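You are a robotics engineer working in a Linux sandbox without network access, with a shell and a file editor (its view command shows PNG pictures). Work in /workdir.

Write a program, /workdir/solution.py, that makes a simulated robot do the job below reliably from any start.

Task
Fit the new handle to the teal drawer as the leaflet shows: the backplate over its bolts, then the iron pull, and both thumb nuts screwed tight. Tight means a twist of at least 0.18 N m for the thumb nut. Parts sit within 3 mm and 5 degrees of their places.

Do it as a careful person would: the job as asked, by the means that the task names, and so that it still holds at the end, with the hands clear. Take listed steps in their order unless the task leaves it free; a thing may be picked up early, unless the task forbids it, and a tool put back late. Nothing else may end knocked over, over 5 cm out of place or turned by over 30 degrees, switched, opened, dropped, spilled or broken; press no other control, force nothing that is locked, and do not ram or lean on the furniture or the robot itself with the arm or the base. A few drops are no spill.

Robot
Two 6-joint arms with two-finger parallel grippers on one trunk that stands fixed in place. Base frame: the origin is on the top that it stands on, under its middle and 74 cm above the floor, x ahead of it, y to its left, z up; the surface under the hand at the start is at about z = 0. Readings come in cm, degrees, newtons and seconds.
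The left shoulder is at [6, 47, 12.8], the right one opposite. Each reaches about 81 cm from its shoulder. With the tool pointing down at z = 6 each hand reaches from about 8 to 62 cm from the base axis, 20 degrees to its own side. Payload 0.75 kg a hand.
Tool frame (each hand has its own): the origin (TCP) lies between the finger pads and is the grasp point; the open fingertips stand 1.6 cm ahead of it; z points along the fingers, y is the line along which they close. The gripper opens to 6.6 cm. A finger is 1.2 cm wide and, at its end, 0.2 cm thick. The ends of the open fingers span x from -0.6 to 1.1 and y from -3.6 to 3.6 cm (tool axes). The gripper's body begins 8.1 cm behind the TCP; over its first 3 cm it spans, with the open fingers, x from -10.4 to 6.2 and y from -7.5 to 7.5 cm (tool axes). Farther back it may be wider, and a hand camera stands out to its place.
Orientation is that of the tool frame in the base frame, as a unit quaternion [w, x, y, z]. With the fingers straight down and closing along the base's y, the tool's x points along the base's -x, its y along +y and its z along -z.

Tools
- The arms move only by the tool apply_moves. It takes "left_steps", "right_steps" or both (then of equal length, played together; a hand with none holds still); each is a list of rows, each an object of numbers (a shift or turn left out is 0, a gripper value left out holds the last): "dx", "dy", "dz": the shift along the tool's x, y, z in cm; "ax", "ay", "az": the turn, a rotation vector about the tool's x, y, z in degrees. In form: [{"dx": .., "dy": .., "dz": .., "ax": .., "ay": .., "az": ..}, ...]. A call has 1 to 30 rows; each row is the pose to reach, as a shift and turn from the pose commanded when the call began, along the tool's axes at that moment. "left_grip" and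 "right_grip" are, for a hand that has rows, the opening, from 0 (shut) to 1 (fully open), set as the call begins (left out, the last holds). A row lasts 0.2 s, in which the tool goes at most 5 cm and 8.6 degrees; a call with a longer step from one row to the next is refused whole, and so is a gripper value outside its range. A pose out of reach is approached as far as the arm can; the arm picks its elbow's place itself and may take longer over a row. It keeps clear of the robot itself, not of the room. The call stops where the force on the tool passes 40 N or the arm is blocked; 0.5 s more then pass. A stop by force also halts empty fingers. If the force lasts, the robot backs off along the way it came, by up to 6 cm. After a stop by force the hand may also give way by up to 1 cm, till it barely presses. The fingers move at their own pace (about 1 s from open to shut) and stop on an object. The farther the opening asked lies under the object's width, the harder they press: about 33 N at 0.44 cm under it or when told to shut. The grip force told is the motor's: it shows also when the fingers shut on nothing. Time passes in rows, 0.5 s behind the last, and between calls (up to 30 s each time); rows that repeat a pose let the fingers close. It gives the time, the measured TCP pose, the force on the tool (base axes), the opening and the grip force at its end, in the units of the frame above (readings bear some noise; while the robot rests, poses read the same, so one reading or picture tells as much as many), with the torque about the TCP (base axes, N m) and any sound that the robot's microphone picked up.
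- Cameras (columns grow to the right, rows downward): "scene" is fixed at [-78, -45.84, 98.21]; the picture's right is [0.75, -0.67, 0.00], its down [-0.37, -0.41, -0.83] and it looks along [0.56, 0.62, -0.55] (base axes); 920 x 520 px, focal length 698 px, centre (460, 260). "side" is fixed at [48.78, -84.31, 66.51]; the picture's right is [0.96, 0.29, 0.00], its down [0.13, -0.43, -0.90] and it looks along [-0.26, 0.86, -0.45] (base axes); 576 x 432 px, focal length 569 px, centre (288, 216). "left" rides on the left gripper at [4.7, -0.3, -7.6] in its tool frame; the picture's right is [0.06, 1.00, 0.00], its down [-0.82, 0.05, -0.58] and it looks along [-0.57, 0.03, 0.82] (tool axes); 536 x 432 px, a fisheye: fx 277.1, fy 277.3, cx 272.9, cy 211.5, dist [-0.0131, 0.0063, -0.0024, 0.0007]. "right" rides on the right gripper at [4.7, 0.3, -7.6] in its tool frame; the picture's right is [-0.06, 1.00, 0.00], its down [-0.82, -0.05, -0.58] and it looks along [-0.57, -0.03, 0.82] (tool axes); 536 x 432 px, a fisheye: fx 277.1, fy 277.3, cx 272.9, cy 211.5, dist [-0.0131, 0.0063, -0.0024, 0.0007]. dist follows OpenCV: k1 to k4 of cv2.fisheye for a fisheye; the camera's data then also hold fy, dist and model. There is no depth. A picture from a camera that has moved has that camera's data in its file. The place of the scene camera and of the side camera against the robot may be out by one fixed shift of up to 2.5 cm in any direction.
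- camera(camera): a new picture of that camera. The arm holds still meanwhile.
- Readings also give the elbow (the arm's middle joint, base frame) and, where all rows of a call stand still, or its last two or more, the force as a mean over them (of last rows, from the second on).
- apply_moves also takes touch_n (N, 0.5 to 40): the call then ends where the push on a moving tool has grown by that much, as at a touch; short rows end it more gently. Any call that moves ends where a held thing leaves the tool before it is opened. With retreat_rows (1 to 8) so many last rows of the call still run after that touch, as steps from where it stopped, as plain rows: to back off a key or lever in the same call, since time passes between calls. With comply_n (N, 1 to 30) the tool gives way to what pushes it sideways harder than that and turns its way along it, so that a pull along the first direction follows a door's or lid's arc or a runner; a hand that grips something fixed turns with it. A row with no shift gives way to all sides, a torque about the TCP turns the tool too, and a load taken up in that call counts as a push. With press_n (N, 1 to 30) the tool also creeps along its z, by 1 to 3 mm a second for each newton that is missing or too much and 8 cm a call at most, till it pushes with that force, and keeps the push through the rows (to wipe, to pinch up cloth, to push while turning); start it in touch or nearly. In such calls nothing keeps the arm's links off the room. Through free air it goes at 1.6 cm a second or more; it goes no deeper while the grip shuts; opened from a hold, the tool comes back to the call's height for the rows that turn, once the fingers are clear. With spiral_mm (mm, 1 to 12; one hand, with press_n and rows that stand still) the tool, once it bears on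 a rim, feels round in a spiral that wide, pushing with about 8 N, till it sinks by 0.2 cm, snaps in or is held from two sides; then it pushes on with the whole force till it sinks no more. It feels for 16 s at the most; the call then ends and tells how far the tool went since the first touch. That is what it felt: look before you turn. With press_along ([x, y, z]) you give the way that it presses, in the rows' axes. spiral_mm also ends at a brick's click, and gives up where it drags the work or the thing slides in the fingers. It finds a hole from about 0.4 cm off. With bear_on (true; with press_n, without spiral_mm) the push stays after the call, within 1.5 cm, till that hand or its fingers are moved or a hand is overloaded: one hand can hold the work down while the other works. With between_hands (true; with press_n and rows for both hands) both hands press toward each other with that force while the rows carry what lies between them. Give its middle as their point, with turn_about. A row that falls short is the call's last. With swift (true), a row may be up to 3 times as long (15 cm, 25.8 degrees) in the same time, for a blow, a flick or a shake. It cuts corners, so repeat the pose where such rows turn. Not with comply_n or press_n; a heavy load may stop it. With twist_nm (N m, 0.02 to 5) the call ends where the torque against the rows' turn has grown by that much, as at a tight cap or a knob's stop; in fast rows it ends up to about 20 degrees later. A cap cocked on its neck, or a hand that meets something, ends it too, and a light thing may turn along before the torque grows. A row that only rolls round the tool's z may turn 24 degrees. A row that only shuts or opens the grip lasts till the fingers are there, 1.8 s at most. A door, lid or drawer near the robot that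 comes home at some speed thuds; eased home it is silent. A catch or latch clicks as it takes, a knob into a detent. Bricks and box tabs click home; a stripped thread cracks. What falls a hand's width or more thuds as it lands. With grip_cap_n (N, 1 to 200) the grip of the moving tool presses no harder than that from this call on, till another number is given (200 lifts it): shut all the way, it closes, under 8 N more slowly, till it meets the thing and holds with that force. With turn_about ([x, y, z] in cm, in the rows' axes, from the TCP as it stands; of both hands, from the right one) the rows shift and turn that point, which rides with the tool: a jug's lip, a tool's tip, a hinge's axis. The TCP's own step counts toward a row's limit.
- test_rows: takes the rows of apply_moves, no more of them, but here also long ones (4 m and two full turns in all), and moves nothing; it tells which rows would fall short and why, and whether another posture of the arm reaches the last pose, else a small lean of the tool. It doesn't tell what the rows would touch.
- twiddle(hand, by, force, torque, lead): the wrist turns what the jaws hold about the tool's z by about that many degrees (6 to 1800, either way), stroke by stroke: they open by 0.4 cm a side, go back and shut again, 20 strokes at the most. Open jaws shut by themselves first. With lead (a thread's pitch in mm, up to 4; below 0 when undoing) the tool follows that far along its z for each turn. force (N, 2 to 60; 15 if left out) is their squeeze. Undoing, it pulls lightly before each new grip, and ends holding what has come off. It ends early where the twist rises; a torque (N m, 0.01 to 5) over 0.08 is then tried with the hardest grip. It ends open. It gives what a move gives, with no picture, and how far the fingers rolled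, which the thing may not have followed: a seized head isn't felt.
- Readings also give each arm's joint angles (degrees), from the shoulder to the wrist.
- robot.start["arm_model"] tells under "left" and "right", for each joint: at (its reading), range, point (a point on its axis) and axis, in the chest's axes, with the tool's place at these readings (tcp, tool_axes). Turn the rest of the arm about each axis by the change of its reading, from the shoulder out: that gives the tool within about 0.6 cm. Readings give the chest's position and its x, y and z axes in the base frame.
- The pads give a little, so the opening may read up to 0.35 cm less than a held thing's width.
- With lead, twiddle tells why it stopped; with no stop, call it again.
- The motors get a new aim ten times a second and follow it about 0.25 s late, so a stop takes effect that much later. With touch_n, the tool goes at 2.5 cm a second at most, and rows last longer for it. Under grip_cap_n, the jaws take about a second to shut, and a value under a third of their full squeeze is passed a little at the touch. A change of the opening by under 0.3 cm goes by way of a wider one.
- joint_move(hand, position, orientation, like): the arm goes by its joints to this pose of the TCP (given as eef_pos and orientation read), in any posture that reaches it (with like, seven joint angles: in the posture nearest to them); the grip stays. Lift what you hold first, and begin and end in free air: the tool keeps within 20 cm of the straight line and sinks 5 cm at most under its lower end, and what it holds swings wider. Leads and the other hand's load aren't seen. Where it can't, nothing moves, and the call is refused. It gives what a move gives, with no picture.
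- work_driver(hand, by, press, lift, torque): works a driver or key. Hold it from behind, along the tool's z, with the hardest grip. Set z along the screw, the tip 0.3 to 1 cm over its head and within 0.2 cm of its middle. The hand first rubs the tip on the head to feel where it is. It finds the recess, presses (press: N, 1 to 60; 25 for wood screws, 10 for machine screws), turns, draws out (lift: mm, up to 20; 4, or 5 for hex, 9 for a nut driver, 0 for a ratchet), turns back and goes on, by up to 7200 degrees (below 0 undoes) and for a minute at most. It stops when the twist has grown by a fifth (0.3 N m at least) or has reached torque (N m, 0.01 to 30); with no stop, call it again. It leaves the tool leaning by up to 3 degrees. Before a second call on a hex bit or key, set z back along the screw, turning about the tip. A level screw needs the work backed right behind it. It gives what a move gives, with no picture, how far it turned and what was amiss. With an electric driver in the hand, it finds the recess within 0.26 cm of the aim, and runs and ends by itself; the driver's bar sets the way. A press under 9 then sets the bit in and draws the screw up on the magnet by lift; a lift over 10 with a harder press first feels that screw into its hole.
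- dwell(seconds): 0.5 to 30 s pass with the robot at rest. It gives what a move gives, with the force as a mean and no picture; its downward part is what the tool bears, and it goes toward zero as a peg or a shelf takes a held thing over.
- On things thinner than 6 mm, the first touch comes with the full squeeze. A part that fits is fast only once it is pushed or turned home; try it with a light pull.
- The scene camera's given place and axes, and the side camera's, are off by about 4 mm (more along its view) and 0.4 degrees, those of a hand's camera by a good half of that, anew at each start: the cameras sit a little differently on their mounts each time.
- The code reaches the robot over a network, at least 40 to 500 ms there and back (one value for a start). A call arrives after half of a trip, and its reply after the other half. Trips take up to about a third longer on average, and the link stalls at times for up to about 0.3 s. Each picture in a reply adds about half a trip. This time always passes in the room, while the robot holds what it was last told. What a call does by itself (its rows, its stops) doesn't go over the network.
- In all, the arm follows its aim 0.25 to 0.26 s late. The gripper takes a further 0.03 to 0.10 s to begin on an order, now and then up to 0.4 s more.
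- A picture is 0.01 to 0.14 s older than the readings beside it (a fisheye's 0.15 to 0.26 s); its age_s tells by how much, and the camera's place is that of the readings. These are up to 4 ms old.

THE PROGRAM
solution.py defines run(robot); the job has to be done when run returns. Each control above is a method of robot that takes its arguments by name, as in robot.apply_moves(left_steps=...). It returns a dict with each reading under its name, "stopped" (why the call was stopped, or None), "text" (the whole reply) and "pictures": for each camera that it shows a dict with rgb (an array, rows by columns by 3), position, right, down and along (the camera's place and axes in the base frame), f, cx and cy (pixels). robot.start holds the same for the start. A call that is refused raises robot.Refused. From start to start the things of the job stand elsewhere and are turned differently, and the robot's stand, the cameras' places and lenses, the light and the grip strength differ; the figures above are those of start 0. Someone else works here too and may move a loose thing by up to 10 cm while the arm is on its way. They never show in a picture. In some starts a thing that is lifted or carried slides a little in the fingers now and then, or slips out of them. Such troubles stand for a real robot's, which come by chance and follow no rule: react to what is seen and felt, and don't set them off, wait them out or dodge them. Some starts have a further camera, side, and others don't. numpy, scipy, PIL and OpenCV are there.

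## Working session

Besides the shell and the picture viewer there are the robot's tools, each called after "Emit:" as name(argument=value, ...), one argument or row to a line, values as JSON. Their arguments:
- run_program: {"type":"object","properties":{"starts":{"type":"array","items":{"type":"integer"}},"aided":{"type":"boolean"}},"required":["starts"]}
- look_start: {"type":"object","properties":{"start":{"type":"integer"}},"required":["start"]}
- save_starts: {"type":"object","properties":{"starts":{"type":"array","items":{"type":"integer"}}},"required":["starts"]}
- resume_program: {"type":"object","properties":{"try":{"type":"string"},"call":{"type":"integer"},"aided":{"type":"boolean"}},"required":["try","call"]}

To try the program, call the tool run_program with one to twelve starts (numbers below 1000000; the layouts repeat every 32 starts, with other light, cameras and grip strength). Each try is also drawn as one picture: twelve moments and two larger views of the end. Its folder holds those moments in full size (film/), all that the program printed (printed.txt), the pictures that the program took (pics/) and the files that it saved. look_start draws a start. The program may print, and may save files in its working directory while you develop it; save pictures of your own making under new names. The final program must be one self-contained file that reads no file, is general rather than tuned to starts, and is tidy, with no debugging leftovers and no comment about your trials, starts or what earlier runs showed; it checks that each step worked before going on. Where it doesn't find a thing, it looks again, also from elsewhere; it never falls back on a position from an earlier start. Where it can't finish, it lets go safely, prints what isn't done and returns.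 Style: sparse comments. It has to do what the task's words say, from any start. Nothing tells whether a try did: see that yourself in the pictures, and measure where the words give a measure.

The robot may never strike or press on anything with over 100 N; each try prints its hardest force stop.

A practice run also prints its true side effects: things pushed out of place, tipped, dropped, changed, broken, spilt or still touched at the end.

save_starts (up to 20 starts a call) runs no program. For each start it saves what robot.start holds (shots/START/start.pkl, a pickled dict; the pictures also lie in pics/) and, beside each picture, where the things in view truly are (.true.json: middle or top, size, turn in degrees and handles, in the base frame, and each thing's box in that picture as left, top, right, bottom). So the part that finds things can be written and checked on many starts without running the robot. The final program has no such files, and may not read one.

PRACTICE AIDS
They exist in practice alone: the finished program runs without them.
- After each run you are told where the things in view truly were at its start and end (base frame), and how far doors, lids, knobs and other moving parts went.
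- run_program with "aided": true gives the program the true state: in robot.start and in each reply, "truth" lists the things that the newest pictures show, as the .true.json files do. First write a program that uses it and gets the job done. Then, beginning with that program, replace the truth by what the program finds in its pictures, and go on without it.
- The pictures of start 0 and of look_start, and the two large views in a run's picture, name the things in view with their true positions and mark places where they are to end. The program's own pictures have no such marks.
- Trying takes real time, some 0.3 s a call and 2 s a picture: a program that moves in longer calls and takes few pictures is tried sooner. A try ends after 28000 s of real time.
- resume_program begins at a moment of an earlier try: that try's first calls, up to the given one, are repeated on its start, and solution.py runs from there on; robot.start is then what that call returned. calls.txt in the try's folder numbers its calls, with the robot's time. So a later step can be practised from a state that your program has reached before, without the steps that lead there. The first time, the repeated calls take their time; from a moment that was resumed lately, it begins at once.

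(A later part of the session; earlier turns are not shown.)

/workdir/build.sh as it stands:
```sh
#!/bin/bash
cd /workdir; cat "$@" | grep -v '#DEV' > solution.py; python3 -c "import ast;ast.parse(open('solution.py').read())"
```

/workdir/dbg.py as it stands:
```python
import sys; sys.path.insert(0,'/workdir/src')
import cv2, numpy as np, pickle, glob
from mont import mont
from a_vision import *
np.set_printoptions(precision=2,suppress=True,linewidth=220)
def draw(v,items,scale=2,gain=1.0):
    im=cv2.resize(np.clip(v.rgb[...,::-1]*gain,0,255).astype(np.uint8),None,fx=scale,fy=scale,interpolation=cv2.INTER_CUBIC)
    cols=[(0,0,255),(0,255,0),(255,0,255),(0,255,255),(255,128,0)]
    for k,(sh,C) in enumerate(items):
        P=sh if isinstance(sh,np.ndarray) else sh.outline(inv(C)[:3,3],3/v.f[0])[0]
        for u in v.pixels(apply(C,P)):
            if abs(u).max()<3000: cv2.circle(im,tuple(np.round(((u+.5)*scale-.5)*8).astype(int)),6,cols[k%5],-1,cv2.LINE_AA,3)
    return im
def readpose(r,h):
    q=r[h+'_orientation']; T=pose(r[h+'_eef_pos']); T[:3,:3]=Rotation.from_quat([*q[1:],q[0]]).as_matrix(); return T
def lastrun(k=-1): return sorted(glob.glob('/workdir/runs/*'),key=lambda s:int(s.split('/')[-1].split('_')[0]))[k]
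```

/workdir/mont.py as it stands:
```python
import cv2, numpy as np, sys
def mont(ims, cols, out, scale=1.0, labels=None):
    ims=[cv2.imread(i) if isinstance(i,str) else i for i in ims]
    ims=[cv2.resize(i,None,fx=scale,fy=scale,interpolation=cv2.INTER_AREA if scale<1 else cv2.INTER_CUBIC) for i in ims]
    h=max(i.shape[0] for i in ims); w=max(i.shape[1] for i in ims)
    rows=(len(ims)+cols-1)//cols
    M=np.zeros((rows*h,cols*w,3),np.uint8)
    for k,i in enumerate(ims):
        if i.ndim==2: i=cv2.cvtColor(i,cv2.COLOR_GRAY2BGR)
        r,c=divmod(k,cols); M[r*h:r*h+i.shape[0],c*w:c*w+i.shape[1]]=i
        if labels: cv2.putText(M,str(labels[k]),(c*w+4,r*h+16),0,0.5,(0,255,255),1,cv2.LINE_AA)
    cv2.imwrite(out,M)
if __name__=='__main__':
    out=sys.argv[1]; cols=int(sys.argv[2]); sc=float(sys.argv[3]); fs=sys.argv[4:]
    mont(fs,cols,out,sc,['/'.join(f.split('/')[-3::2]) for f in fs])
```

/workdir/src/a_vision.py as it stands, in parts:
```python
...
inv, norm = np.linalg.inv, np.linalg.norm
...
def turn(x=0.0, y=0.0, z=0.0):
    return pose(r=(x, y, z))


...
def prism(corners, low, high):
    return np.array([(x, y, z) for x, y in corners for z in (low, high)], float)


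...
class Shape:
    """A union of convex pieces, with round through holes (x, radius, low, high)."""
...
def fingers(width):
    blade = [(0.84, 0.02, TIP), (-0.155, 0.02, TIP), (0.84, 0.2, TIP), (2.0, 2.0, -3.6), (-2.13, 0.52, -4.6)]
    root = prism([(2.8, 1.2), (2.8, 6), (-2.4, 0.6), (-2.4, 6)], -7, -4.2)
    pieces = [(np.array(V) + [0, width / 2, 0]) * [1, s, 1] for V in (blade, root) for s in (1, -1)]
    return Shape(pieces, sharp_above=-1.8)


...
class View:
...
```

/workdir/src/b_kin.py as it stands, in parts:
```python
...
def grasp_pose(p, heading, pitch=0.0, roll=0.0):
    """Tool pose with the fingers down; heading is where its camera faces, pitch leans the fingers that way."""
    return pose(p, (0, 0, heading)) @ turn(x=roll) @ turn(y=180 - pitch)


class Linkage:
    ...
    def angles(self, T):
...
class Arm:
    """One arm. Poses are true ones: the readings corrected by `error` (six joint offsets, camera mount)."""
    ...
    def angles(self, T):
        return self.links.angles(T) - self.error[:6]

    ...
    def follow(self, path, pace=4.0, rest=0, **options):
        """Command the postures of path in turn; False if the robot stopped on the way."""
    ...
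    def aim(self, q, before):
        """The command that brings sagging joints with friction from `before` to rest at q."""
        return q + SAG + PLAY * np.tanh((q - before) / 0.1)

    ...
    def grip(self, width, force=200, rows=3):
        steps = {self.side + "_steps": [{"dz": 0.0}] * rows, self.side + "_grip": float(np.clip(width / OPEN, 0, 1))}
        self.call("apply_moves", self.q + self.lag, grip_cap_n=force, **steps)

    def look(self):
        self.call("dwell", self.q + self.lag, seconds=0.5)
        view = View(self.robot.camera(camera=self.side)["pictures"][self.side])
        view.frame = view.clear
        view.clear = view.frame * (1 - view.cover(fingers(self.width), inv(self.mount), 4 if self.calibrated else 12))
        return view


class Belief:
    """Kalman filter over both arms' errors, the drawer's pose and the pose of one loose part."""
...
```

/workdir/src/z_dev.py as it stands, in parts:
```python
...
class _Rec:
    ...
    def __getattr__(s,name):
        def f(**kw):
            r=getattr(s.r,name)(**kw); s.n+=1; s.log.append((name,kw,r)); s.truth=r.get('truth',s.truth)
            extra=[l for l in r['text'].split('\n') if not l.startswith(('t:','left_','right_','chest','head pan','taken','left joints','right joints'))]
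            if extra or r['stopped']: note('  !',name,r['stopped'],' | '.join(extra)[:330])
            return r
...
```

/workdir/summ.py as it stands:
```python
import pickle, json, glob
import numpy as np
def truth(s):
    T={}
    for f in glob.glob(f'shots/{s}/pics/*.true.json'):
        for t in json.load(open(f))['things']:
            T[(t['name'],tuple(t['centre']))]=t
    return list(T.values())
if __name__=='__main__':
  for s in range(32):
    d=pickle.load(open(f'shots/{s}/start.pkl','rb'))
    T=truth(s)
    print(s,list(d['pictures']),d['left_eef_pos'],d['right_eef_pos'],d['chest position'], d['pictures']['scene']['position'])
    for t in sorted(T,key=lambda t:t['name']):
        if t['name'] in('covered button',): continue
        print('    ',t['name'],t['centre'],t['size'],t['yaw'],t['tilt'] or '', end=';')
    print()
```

```bash
cd /workdir && ls runs runs/007_start5 runs/007_start5/film | head -80; grep -v "stops so far" runs/007_start5/printed.txt | head -24 | cut -c1-420; cat shots/5/pics/000_scene.true.json | head -c 2500
```

```text
runs:
003_start5
004_start5
005_start5
006_start11
006_start18
006_start9
007_start5

runs/007_start5:
calls.txt
d003_001_cal.jpg
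d006_002_see.jpg
d009_003_part.jpg
d012_004_part.jpg
d028_005_see.jpg
d031_006_see.jpg
d048_007_see.jpg
d054_008_see.jpg
d058_009_see.jpg
d075_010_see.jpg
d081_011_see.jpg
d085_012_see.jpg
d094_013_see.jpg
d100_014_see.jpg
d104_015_see.jpg
d117_016_see.jpg
d123_017_see.jpg
d127_018_see.jpg
d136_019_see.jpg
d142_020_see.jpg
d146_021_see.jpg
d157_022_see.jpg
d163_023_see.jpg
d167_024_see.jpg
d172_025_see.jpg
d178_026_see.jpg
d182_027_see.jpg
d189_028_see.jpg
d195_029_see.jpg
film
film.png
log.pkl
pics
printed.txt
solution.py

runs/007_start5/film:
00_0s.png
01_19s.png
02_35s.png
03_46s.png
04_62s.png
05_79s.png
06_96s.png
07_115s.png
08_135s.png
09_150s.png
10_177s.png
11_201s.png
3 fingers [-0.    0.2   0.01  0.04  0.07 -0.1 ] 0.92 86
3 drawer 0.99 16 [-0.79  0.34  0.13  0.52 -3.02  1.55 -0.19 -0.02 -0.01 -0.08 -0.05  0.07]
6  drawer 1.0 12 [-0.05  0.19 -0.01  0.46  0.34 -0.29] part 
9 part 0.97 [-0.21 -0.09 -0.04 -0.02  0.13 -0.64] [34.38 25.43  1.4   0.    0.   -0.59]
12 part 0.97 [-0.07  0.01 -0.06  0.02  0.14 -0.01] [34.38 25.38  1.39  0.    0.01 -0.57]
13 [ 2.52  0.71  4.22 -4.19  5.03  1.47]
23 [ 2.79  0.91  3.97 -5.49  5.57  3.71]
24 0.0 25.7 [([33.5, 25.5, 1.6], 0.0, 0, [1.4, 1.8])]
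25 [([33.5, 25.5, 1.6], 0.0, 0, [1.4, 1.8])]
28  held [-0.13  1.06 -5.45  6.41  5.26 -4.25] 0.01 -0.02
28  drawer 0.0 0 [ 0.  0. -0. -0. -0.  0.] part [-3.02  1.42 -0.07  5.98  5.92 -5.55]
28 ===== [0, 0, 0]
31  held [-0.06  1.08 -5.44  6.56  4.71 -4.21] 0.02 0.08
31  drawer 0.23 0 [ 0.01  0.12 -0.    0.23 -0.03  0.04] part [ 0.16  0.07  2.95  0.13 -0.59  0.11]
48  held [-0.06  1.08 -5.44  6.56  4.71 -4.21] 0.0 0.0
48  drawer 0.22 0 [ 0.    0.07  0.01  0.13 -0.02  0.01] part [-0.1  -0.07  2.29 -0.09  0.2  -0.17]
49 2.0 [ 0.05  0.02  2.15  0.01 -0.13  0.19] [5.6, -10.0, 5.5] [([33.5, 25.5, 1.6], 0.0, 0, [1.4, 1.8])] ([26.6, 2.6, 8.5], -80.0, 0)
50 1.75 [-0.03 -0.01  1.35 -0.08  0.24 -0.09] [7.2, -12.5, 3.9] [([33.5, 25.5, 1.6], 0.0, 0, [1.4, 1.8])] ([26.6, 2.6, 8.5], -80.0, 0)
51 1.5 [-0.06 -0.02  1.43 -0.09  0.28 -0.11] [0.4, 1.3, -5.8] [([33.5, 25.5, 1.6], 0.0, 0, [1.4, 1.8])] ([26.6, 2.6, 8.5], -80.0, 0)
52 1.2 [ 0.3   0.08  1.26  0.14 -0.54 -0.07] [8.2, -13.2, 4.0] [([33.5, 25.5, 1.6], 0.0, 0, [1.4, 1.8])] ([26.6, 2.6, 8.5], -80.0, 0)
54  held [-0.13  1.06 -5.45  6.38  5.29 -4.36] 0.03 -0.0
54  drawer 0.25 0 [ 0.    0.05  0.01  0.07 -0.01 -0.  ] part [ 0.22  0.04  1.25 -0.05  0.04 -0.25]
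55 ===== [0.1, 0, 0]
58  held [-0.17  1.07 -5.45  6.44  5.6  -4.37] 0.02 0.0
{"time_s": 0.0, "things": [{"name": "painted drawer", "centre": [26.2, 3.7, 8.5], "size": [32.0, 11.2, 16.9], "yaw": -78.0, "tilt": 0, "foot_top_z": [0.0, 16.9], "box": [309, 178, 523, 309]}, {"name": "enamel backplate", "centre": [33.5, 25.5, 1.6], "size": [21.6, 4.0, 0.4], "yaw": 0.0, "tilt": 0, "foot_top_z": [1.4, 1.8], "box": [292, 194, 328, 287]}, {"name": "iron pull", "centre": [41.9, 38.8, 2.0], "size": [18.4, 2.4, 3.9], "yaw": -65.0, "tilt": 0, "foot_top_z": [0.0, 4.0], "box": [208, 191, 300, 230]}, {"name": "thumb nut", "centre": [26.7, -17.7, 0.8], "size": [2.6, 2.6, 1.6], "yaw": 117.0, "tilt": 0, "foot_top_z": [0.0, 1.6], "box": [528, 252, 543, 266]}, {"name": "thumb nut", "centre": [38.8, -6.5, 0.8], "size": [2.6, 2.6, 1.6], "yaw": -86.0, "tilt": 0, "foot_top_z": [0.0, 1.6]}, {"name": "wooden rest", "centre": [33.5, 25.5, 0.7], "size": [5.6, 16.0, 1.4], "yaw": -90.0, "tilt": 0, "foot_top_z": [0.0, 1.4], "box": [291, 210, 330, 274]}, {"name": "covered button", "centre": [31.7, -42.3, 2.1], "size": [2.6, 2.6, 3.0], "yaw": 90.0, "tilt": 0, "foot_top_z": [0.6, 3.6], "box": [651, 220, 667, 233]}, {"name": "covered button", "centre": [26.1, -42.3, 2.1], "size": [2.6, 2.6, 3.0], "yaw": 90.0, "tilt": 0, "foot_top_z": [0.6, 3.6], "box": [660, 244, 677, 258]}, {"name": "covered button", "centre": [37.3, -42.3, 2.1], "size": [2.6, 2.6, 3.0], "yaw": 90.0, "tilt": 0, "foot_top_z": [0.6, 3.6], "box": [643, 197, 658, 210]}, {"name": "covered button", "centre": [31.7, -36.7, 2.1], "size": [2.6, 2.6, 3.0], "yaw": 90.0, "tilt": 0, "foot_top_z": [0.6, 3.6], "box": [623, 221, 638, 234]}, {"name": "covered button", "centre": [26.1, -36.7, 2.1], "size": [2.6, 2.6, 3.0], "yaw": 90.0, "tilt": 0, "foot_top_z":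 [0.6, 3.6], "box": [631, 245, 647, 259]}, {"name": "covered button", "centre": [37.3, -36.7, 2.1], "size": [2.6, 2.6, 3.0], "yaw": 90.0, "tilt": 0, "foot_top_z": [0.6, 3.6], "box": [616, 199, 630, 211]}, {"name": "button block", "centre": [34.5, -39.5, 1.1], "size": [10.0, 21.5, 2.2], "yaw": -90.0, "tilt": 0, "foot_top_z": [0.0, 2.2], "box": [599, 176, 683, 271]}, {"name": "covered button", "centre": [42.9, -36.7, 2.1], "size": [2.6, 2.6, 3.0], "yaw": 90.0, "tilt": 0, "foot_top_z": [0.6, 3.6], "box": [609, 178, 623, 190]}, {"name": "padded ottoman lid", "centre": [34.5, -70.0, 2.5], "size": [42.4, 23.4, 5.0], "yaw": -90.0, "tilt": 0, "foot_top_z": [0.0, 5.0], "box": [663, 161, 920, 271]}, {"name": "leaflet", "centre": [59.4, -1.7, 13.3], "size": [42.0, 19.3, 26.5
```

View /workdir/start0/pics/000_side.png

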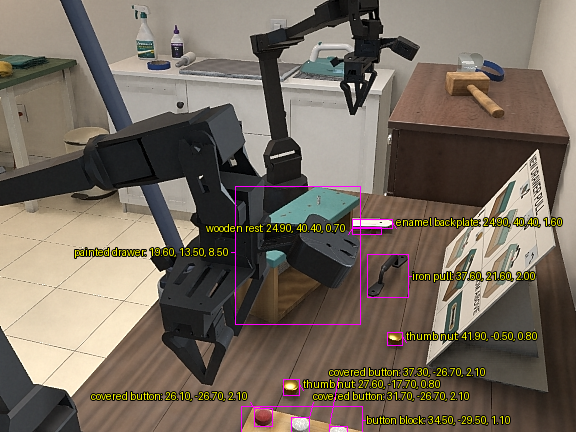

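```bash
cd /workdir && python3 -c "
import pickle
L=pickle.load(open('runs/007_start5/log.pkl','rb'))
for i in (9,10,11,13):
    n,kw,r=L[i]; print(i,n); print('\n'.join(l for l in r['text'].split('\n') if not l.startswith('right'))[:1200])
"; head -16 runs/007_start5/calls.txt | cut -c1-150; python3 mont.py v/a.png 2 1 runs/007_start5/film/01_19s.png runs/007_start5/d012_004_part.jpg
```

```text
9 camera
taken
10 apply_moves
t: 15.0
left_eef_pos: [31.8, 26.1, 9.27]
left_orientation: [0.008, -0.02, 1.0, -0.009]
left_wrist_force: [-1.7, 2.8, 2.4]
left_torque: [-0.61, -0.28, -0.11]
left_gripper_width: 6.56
left_grip_force: 0.0
left_joint angles: [38.8, 0.0, 0.0, 116.8, 0.4, 61.8, 40.9]
left_elbow: [10.59, 43.29, 42.79]
left joints allow a turn about the tool's z of: [210.0, -130.0]
chest position: [-0.0, -0.0, 12.81]
chest axes: [[1.0, 0.0, 0.0001], [0.0, 1.0, 0.0], [-0.0001, 0.0, 1.0]]
head pan, tilt: [-2.9, 59.4]
stops so far: 1, the hardest at 40 N
stopped in row 4 (left hand): the force on the tool passed its limit at 40 N (the readings are from after the stop); the commanded pose is now the measured one
11 dwell
t: 16.1
left_eef_pos: [31.75, 26.08, 9.29]
left_orientation: [0.007, -0.018, 1.0, -0.009]
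left_wrist_force: [-2.5, 3.2, 0.9]
left_mean force: [-2.25, 2.65, 0.96]
left_torque: [-0.53, -0.26, -0.16]
left_gripper_width: 6.56
left_grip_force: 0.1
left_joint angles: [38.9, 0.0, 0.0, 116.8, 0.4, 61.9, 40.8]
left_elbow: [10.59, 43.29, 42.79]
chest position: [-0.0, -0.0, 12.81]
chest axes: [[1.0, 0.0, 0.0], [0.0, 1.0, 0.0], [0.0, 0.0, 1.0]]
head pan, tilt: [-2.9, 59.4]
stops so far: 1, the hardest at 40 N
13 apply_moves
t: 19.1
left_eef_pos: [33.15, 25.74, 7.22]
left_orientation: [0.025, -0.032, 0.999, -0.024]
left_wrist_force: [0.4, 0.0, 1.8]
left_torque: [-0.61, -0.11, -0.05]
left_gripper_width: 6.56
left_grip_force: 0.0
left_joint angles: [37.9, 2.6, 0.0, 118.1, 0.4, 55.3, 41.2]
left_elbow: [11.8, 42.5, 42.51]
left joints allow a turn about the tool's z of: [210.0, -130.0]
chest position: [-0.0, -0.0, 12.81]
chest axes: [[1.0, 0.0, 0.0001], [0.0, 1.0, 0.0], [-0.0001, 0.0, 1.0]]
head pan, tilt: [-2.9, 59.4]
stops so far: 2, the hardest at 40 N
stopped in row 11 (left hand): the force on the tool passed its limit at 40 N (the readings are from after the stop); the commanded pose is now the measured one
1 2.4 s apply_moves
2 3.5 s dwell
3 3.6 s camera
4 7.0 s apply_moves
5 8.1 s dwell
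6 8.2 s camera
7 12.0 s apply_moves
8 13.1 s dwell
9 13.2 s camera
10 15.0 s apply_moves
11 16.1 s dwell
12 16.3 s camera
13 19.1 s apply_moves
14 20.3 s apply_moves
15 21.6 s apply_moves
16 22.9 s apply_moves
```

View /workdir/v/a.png

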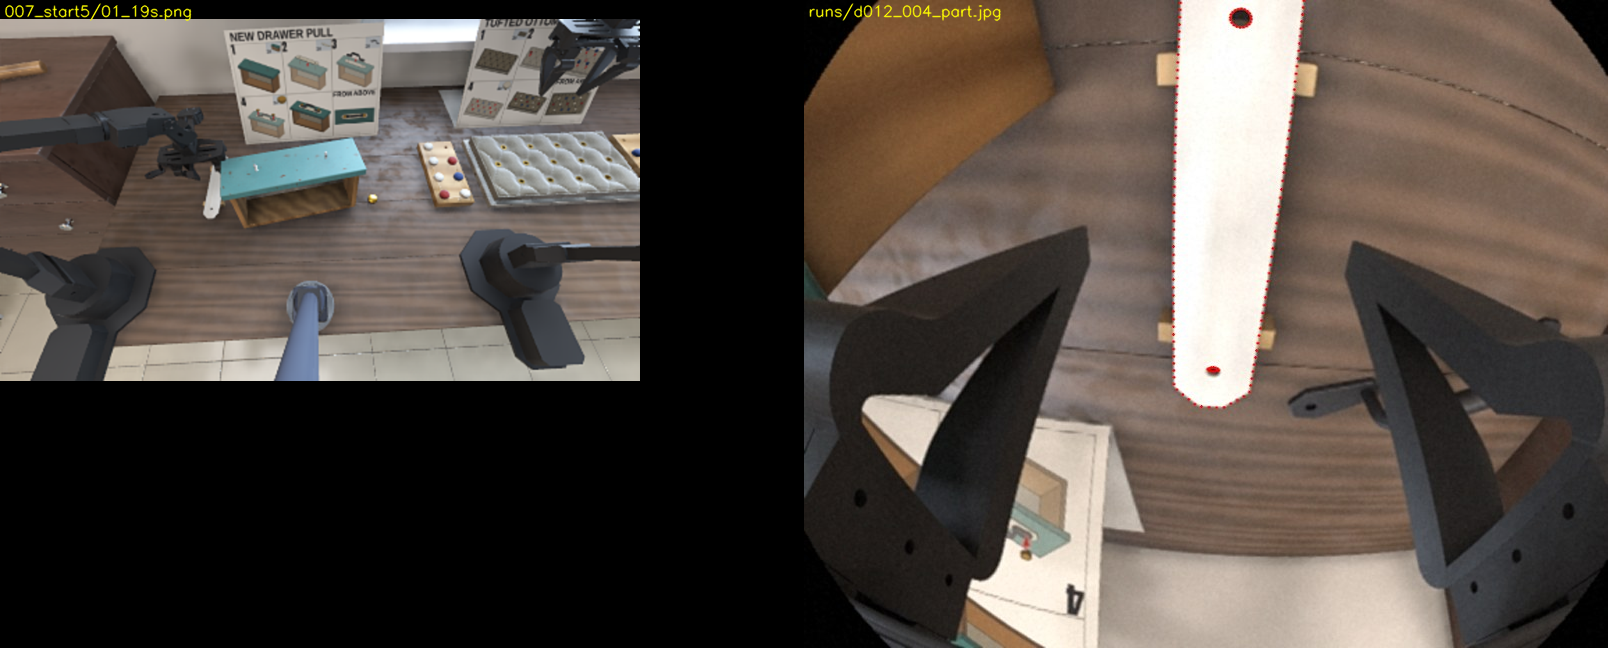

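```bash
cd /workdir && cat > lay.py <<'E'
from summ import *
import cv2
ims=[]
for s in range(32):
    im=np.full((240,400,3),255,np.uint8); k=2.8
    px=lambda P:np.c_[200+ (5-P[:,1])*k,220-P[:,0]*k].astype(np.int32)
    for t in truth(s):
        c=np.array(t['centre'][:2]); a=np.radians(t['yaw']); R=np.array([[np.cos(a),-np.sin(a)],[np.sin(a),np.cos(a)]])
        P=c+np.array([[1,1],[1,-1],[-1,-1],[-1,1]])*np.array(t['size'][:2])/2@R.T
        col={'painted drawer':(160,160,0),'enamel backplate':(255,0,0),'iron pull':(0,0,0),'thumb nut':(0,150,255)}.get(t['name'])
        if col: cv2.fillPoly(im,[px(P)],col)
        else: cv2.polylines(im,[px(P)],True,(170,170,170))
    for y in(47,-47):
        c=tuple(int(v) for v in px(np.array([[6.,y]]))[0]); cv2.circle(im,c,int(11*k),(0,0,0)); cv2.circle(im,c,int(55*k),(0,200,0))
    cv2.circle(im,tuple(int(v) for v in px(np.array([[0.,0]]))[0]),int(5.5*k),(0,0,0))
    cv2.putText(im,str(s),(3,18),0,.6,(0,0,255),2); cv2.rectangle(im,(0,0),(399,239),(0,0,0)); ims.append(im)
cv2.imwrite('v/lay.png',np.vstack([np.hstack(ims[i:i+4]) for i in range(0,32,4)]))
E
python3 lay.py
```

```text
(no output)
```

View /workdir/v/lay.png

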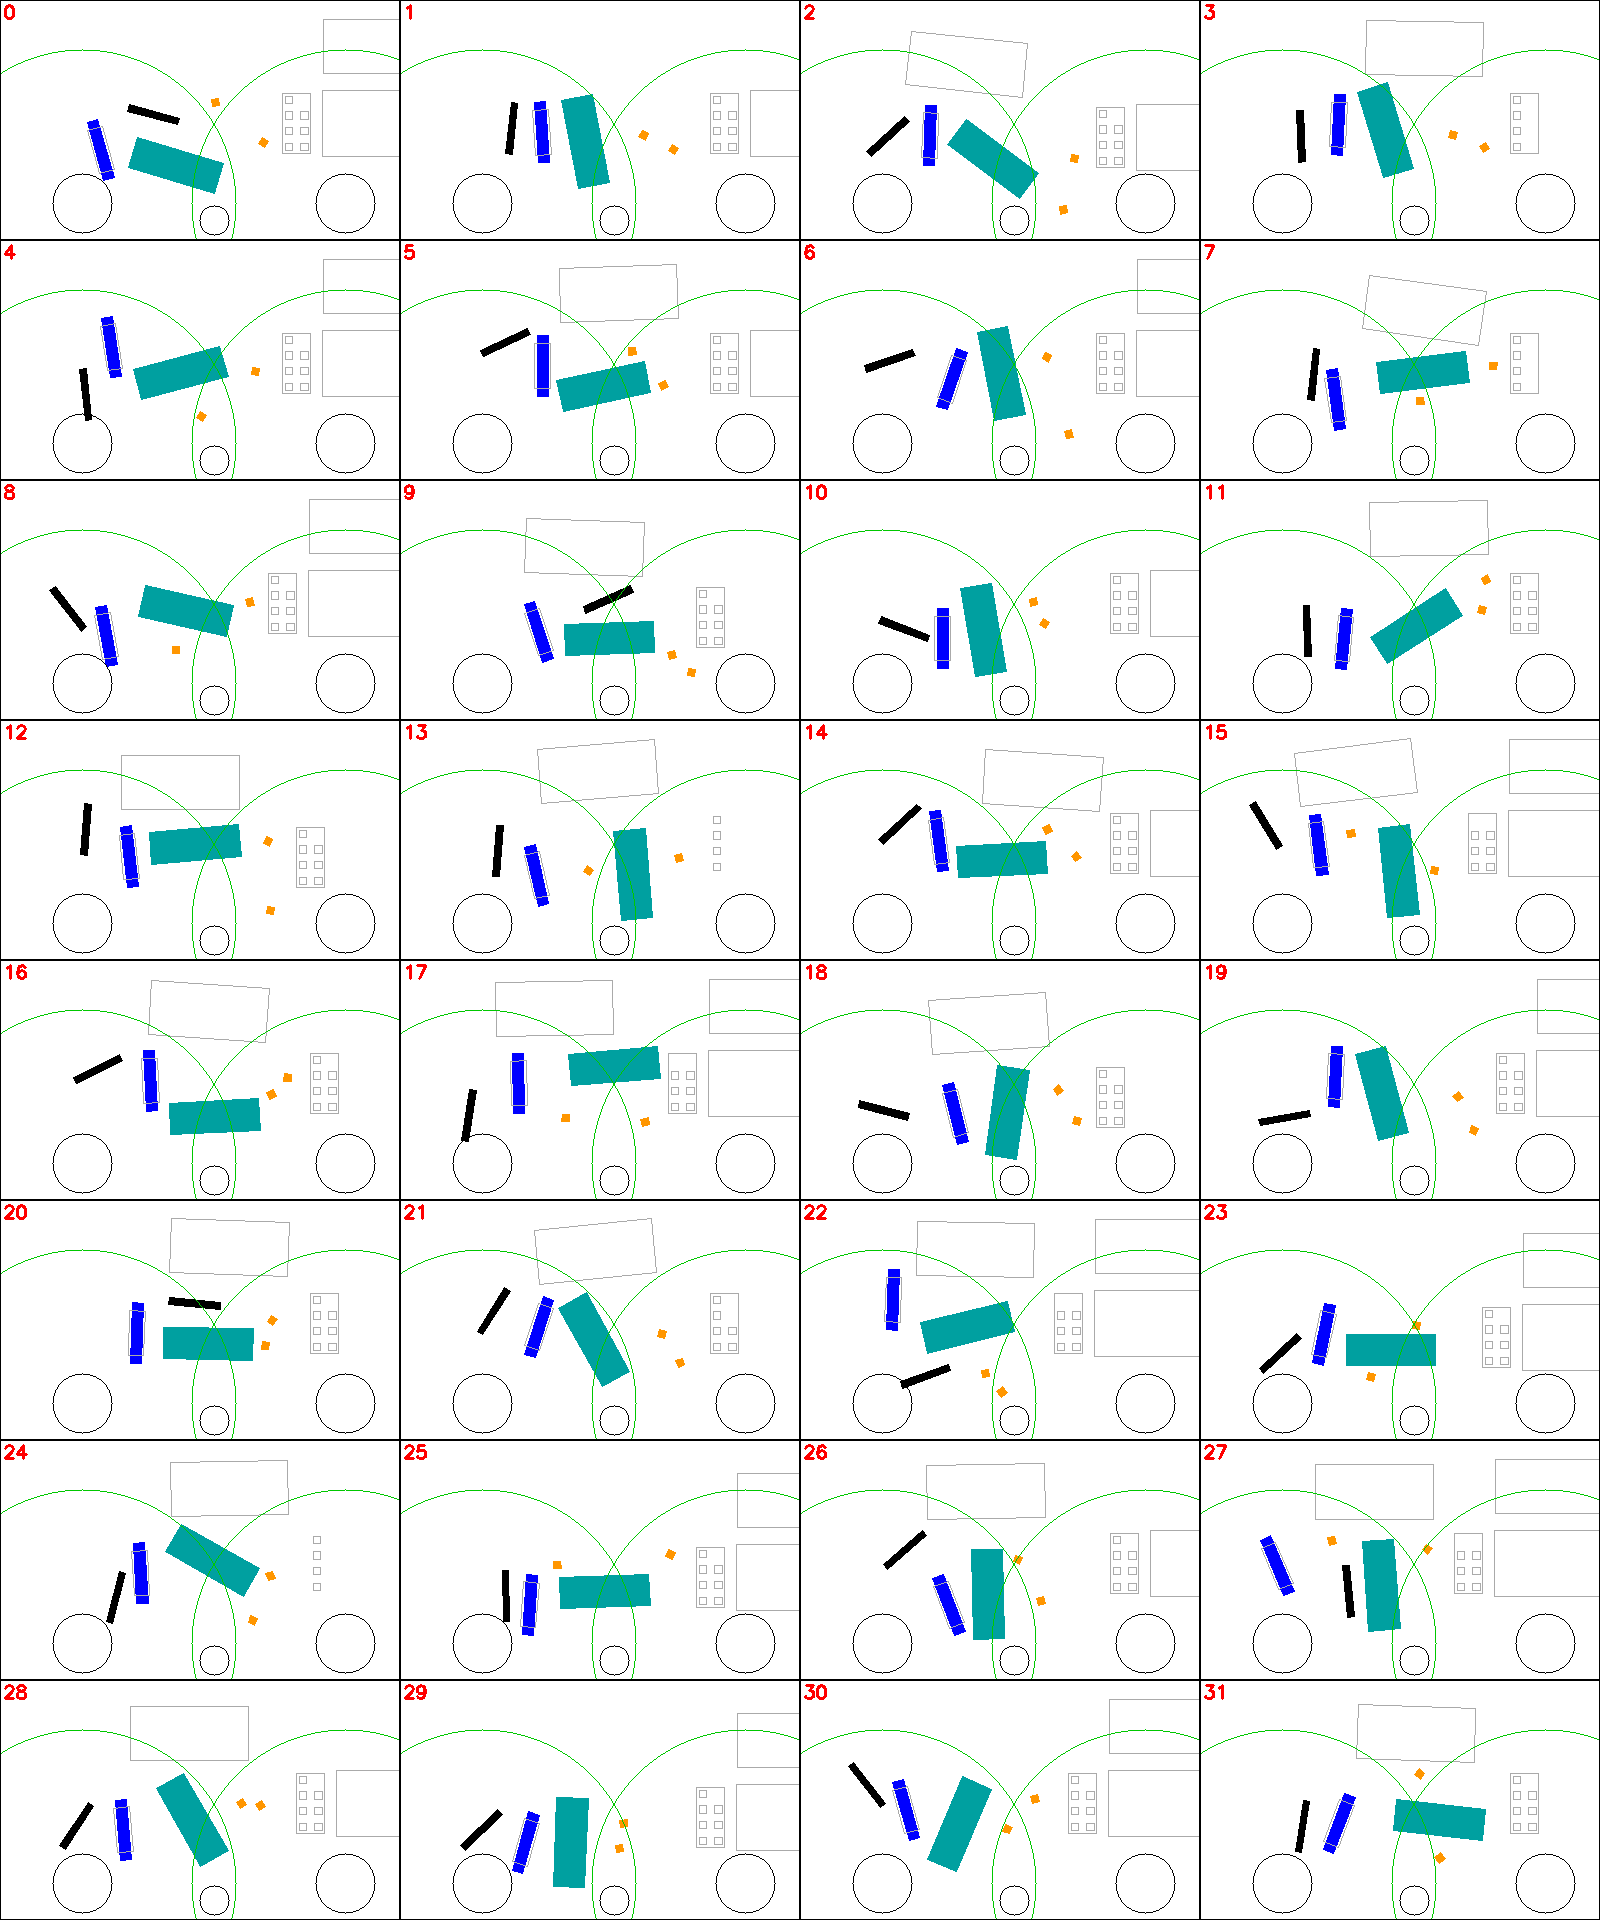

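```bash
cd /workdir && sed -i "s/'left joints','right joints'))/'left joints','right joints','stops so far'))/" src/z_dev.py && cat > src/x_grip.py <<'E'
from b_kin import *  #DEV
def run(robot):
    b=Belief(); A={h:Arm(robot,h,b.x[Belief.SLOTS[h]]) for h in('left','right')}
    l,r=A['left'],A['right']
    def go(arm,T): arm.follow([arm.aim(arm.angles(T),arm.q)],3)
    go(r,grasp_pose([18,-15,43],80,75))
    for w in (6.6,3.6):
        l.grip(w,rows=5)
        for h in ((80,35,-10,-55,-100) if w>5 else (-100,-10,80)):
            go(l,grasp_pose([22,8,24],h)); r.look()
E
./build.sh src/a_vision.py src/b_kin.py src/x_grip.py src/z_dev.py
```

```text
(no output)
```

Emit:
run_program(
  starts=[17],
  aided=true,
)

```text
start 17: the program ran to its end; ended at 45 s after 27 calls; force stops 0; side effects: none; picture: runs/008_start17/film.png
truly, at the start (base frame, cm): painted drawer middle [40.6, -0.2, 8.5], turned -85.0 degrees; enamel backplate middle [34.5, 34.0, 1.6], turned 1.0 degrees; iron pull middle [23.0, 51.8, 2.0], turned 171.0 degrees; thumb nut middle [22.2, 17.3, 0.8], turned 88.0 degrees; thumb nut middle [20.8, -11.2, 0.8], turned -167.0 degrees; padded ottoman lid middle [34.5, -55.0, 2.5], turned -90.0 degrees; wooden rest middle [34.5, 34.0, 0.7], turned -89.0 degrees; covered button middle [31.7, -27.3, 2.1], turned 90.0 degrees; covered button middle [26.1, -27.3, 2.1], turned 90.0 degrees; covered button middle [37.3, -27.3, 2.1], turned 90.0 degrees; button block middle [34.5, -24.5, 1.1], turned -90.0 degrees; covered button middle [31.7, -21.7, 2.1], turned 90.0 degrees; covered button middle [26.1, -21.7, 2.1], turned 90.0 degrees; leaflet middle [61.9, -55.0, 13.3], turned -90.0 degrees; covered button middle [37.3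, -21.7, 2.1], turned 90.0 degrees; leaflet middle [61.1, 21.2, 13.3], turned -89.0 degrees
truly, at the end (base frame, cm): painted drawer middle [40.6, -0.2, 8.5], turned -85.0 degrees; enamel backplate middle [34.5, 34.0, 1.6], turned 1.0 degrees; iron pull middle [23.0, 51.8, 2.0], turned 171.0 degrees; thumb nut middle [22.2, 17.3, 0.8], turned 88.0 degrees; thumb nut middle [20.8, -11.2, 0.8], turned -167.0 degrees; covered button middle [26.1, -21.7, 2.1], turned 90.0 degrees; wooden rest middle [34.5, 34.0, 0.7], turned -89.0 degrees; covered button middle [31.7, -21.7, 2.1], turned 90.0 degrees; covered button middle [37.3, -21.7, 2.1], turned 90.0 degrees; covered button middle [26.1, -27.3, 2.1], turned 90.0 degrees; button block middle [34.5, -24.5, 1.1], turned -90.0 degrees; covered button middle [42.9, -21.7, 2.1], turned 90.0 degrees; covered button middle [31.7, -27.3, 2.1], turned 90.0 degrees; leaflet middle [61.1, 21.2, 13.3], turned -89.0 degrees; covered button middle [37.3, -27.3, 2.1], turned 90.0 degrees
cpu 0
```

```bash
cd /workdir && cat > t10.py <<'E'
from dbg import *
L=pickle.load(open('runs/008_start17/log.pkl','rb'))
ims=[]
for i,(n,kw,r) in enumerate(L):
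    if n=='camera':
        v=View(r['pictures']['right']); p=L[i-1][2]; T=readpose(p,'left')
        im=draw(v,[(fingers(p['left_gripper_width']),inv(v.T)@T)],1,1.6)
        ims.append(im[::-1,::-1][:,60:476].copy())
mont(ims,4,'v/a.png',1)
E
python3 t10.py
```

```text
(no output)
```

View /workdir/v/a.png

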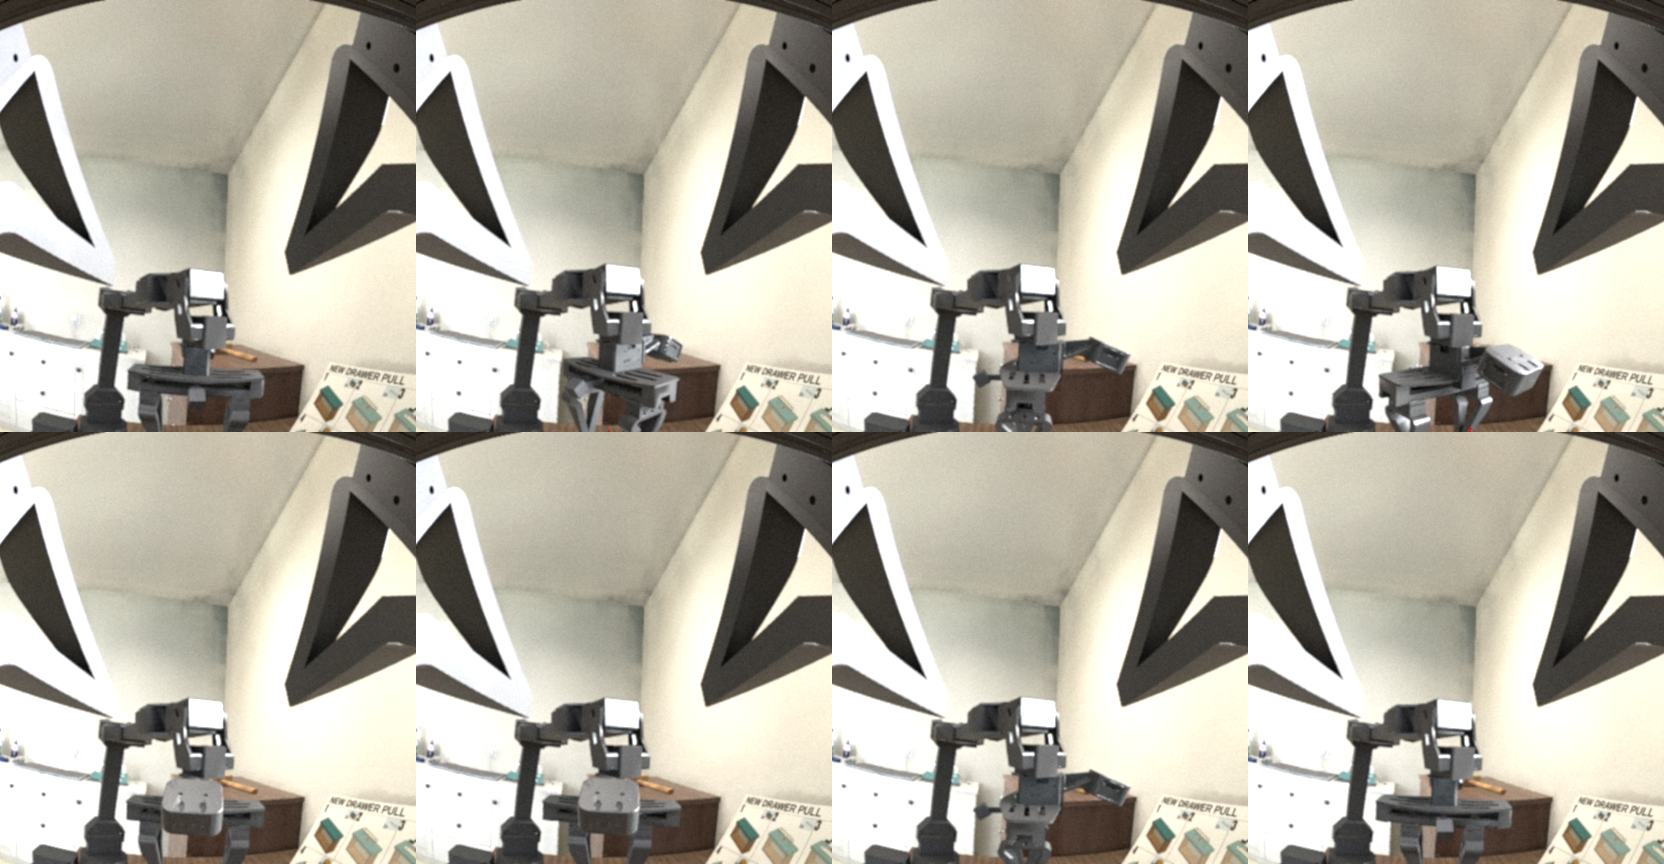

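```bash
cd /workdir && sed -i 's/grasp_pose(\[18,-15,43\],80,75)/grasp_pose([19,-11,30],80,85)/; s/grasp_pose(\[22,8,24\],h)/grasp_pose([22,8,27],h)/' src/x_grip.py && ./build.sh src/a_vision.py src/b_kin.py src/x_grip.py src/z_dev.py
```

```text
(no output)
```

Emit:
run_program(
  starts=[17],
  aided=true,
)

```text
start 17: the program ran to its end; ended at 49 s after 28 calls; force stops 0; side effects: none; picture: runs/009_start17/film.png
truly, at the start (base frame, cm): painted drawer middle [40.6, -0.2, 8.5], turned -85.0 degrees; enamel backplate middle [34.5, 34.0, 1.6], turned 1.0 degrees; iron pull middle [23.0, 51.8, 2.0], turned 171.0 degrees; thumb nut middle [22.2, 17.3, 0.8], turned 88.0 degrees; thumb nut middle [20.8, -11.2, 0.8], turned -167.0 degrees; padded ottoman lid middle [34.5, -55.0, 2.5], turned -90.0 degrees; wooden rest middle [34.5, 34.0, 0.7], turned -89.0 degrees; covered button middle [31.7, -27.3, 2.1], turned 90.0 degrees; covered button middle [26.1, -27.3, 2.1], turned 90.0 degrees; covered button middle [37.3, -27.3, 2.1], turned 90.0 degrees; button block middle [34.5, -24.5, 1.1], turned -90.0 degrees; covered button middle [31.7, -21.7, 2.1], turned 90.0 degrees; covered button middle [26.1, -21.7, 2.1], turned 90.0 degrees; leaflet middle [61.9, -55.0, 13.3], turned -90.0 degrees; covered button middle [37.3, -21.7, 2.1], turned 90.0 degrees; leaflet middle [61.1, 21.2, 13.3], turned -89.0 degrees
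truly, at the end (base frame, cm): painted drawer middle [40.6, -0.2, 8.5], turned -85.0 degrees; enamel backplate middle [34.5, 34.0, 1.6], turned 1.0 degrees; iron pull middle [23.0, 51.8, 2.0], turned 171.0 degrees; thumb nut middle [22.2, 17.3, 0.8], turned 88.0 degrees; thumb nut middle [20.8, -11.2, 0.8], turned -167.0 degrees; covered button middle [26.1, -21.7, 2.1], turned 90.0 degrees; covered button middle [31.7, -21.7, 2.1], turned 90.0 degrees; covered button middle [26.1, -27.3, 2.1], turned 90.0 degrees; covered button middle [31.7, -27.3, 2.1], turned 90.0 degrees; covered button middle [37.3, -21.7, 2.1], turned 90.0 degrees; button block middle [34.5, -24.5, 1.1], turned -90.0 degrees; covered button middle [37.3, -27.3, 2.1], turned 90.0 degrees; covered button middle [42.9, -21.7, 2.1], turned 90.0 degrees; wooden rest middle [34.5, 34.0, 0.7], turned -89.0 degrees; leaflet middle [61.1, 21.2, 13.3], turned -89.0 degrees
cpu 0
```

```bash
cd /workdir && sed -i 's/008_start17/009_start17/' t10.py && python3 t10.py
```

```text
(no output)
```

View /workdir/v/a.png

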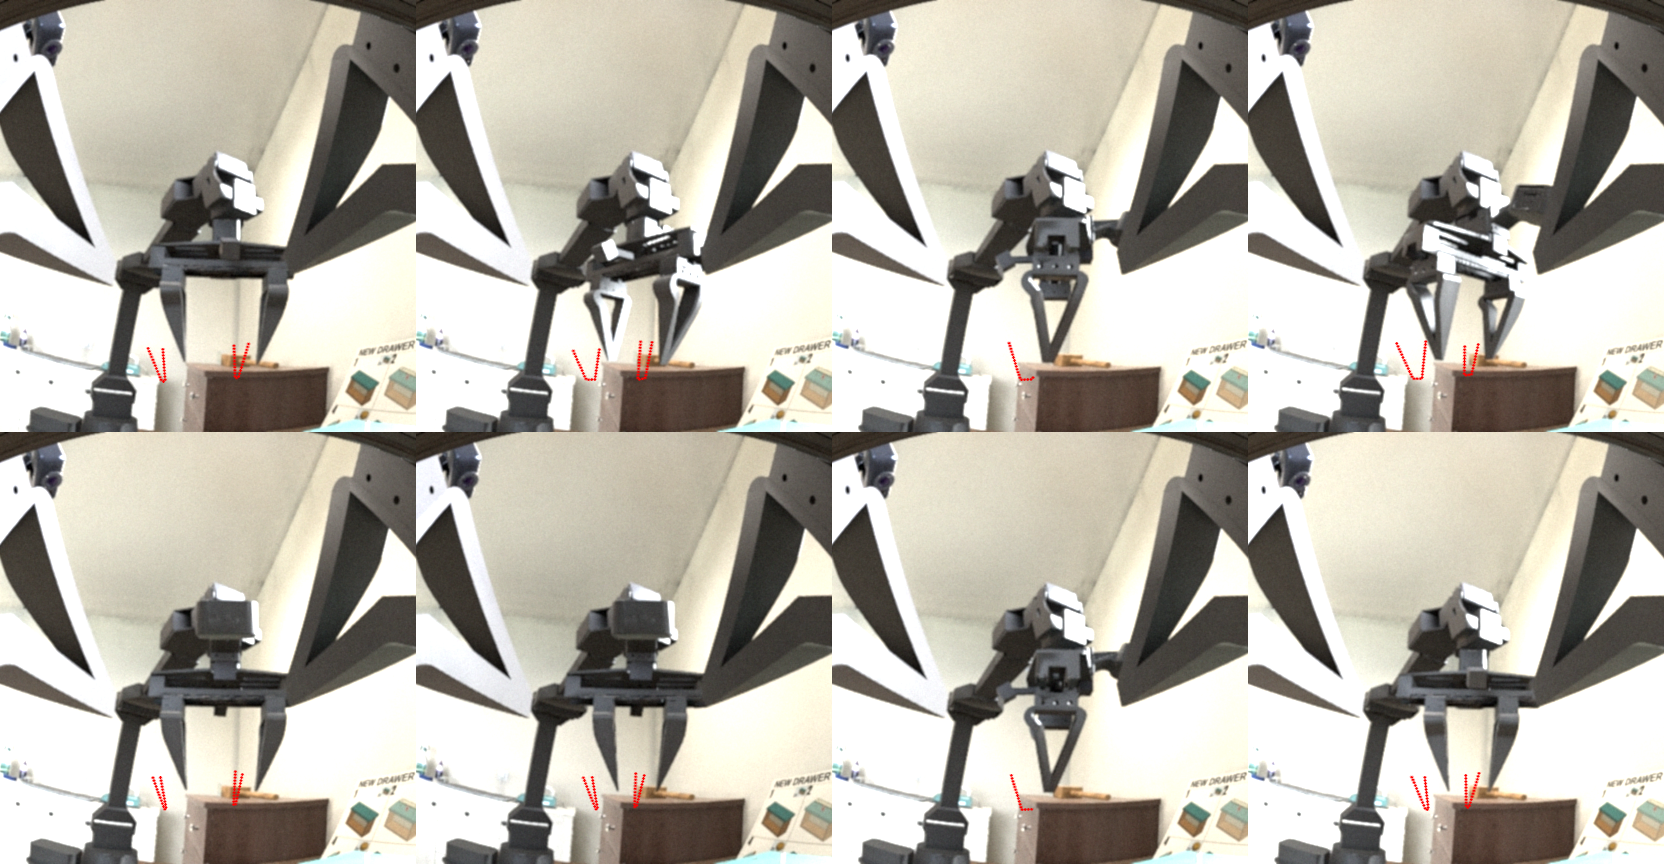

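```bash
cd /workdir && cat > t11.py <<'E'
from dbg import *
def box(x0,x1,y0,y1,z0,z1): return prism([(x0,y0),(x0,y1),(x1,y0),(x1,y1)],z0,z1)
def body(w):
    h=w/2
    f=np.vstack([box(-.2,.9,h,h+.3,1.56,1.56),box(-2.4,2.6,h,h+2.1,-6.6,-4)])
    return [f,f*[1,-1,1],box(-2.2,2.6,-7.5,7.5,-10.3,-6.6),box(2.6,6.2,-1.3,1.3,-9.8,-7.2),box(-11.5,-6,-2.3,2.3,-15.5,-10),box(-6,2.5,-2.3,2.3,-15.5,-11),box(-3.2,3.2,-3.2,3.2,-23,-14)]
ims=[]
for run,pick in(('009',(0,1,2,4)),('008',(0,2,3,4))):
  L=pickle.load(open(f'runs/{run}_start17/log.pkl','rb')); k=-1
  for i,(n,kw,r) in enumerate(L):
    if n=='camera':
        k+=1
        if k not in pick: continue
        v=View(r['pictures']['right']); p=L[i-1][2]; T=readpose(p,'left'); w=p['left_gripper_width']
        C=turn(x=-3.6,y=-4.4,z=-1)@inv(v.T)@T
        im=draw(v,[(Shape([B]),C) for B in body(w)],2,1.6)[::-1,::-1]
        y0=280 if run=='009' else 404
        ims.append(im[y0:y0+460,370 if run=='009' else 330:][:,:400].copy())
mont(ims,4,'v/a.png',1)
E
python3 t11.py
```

```text
(no output)
```

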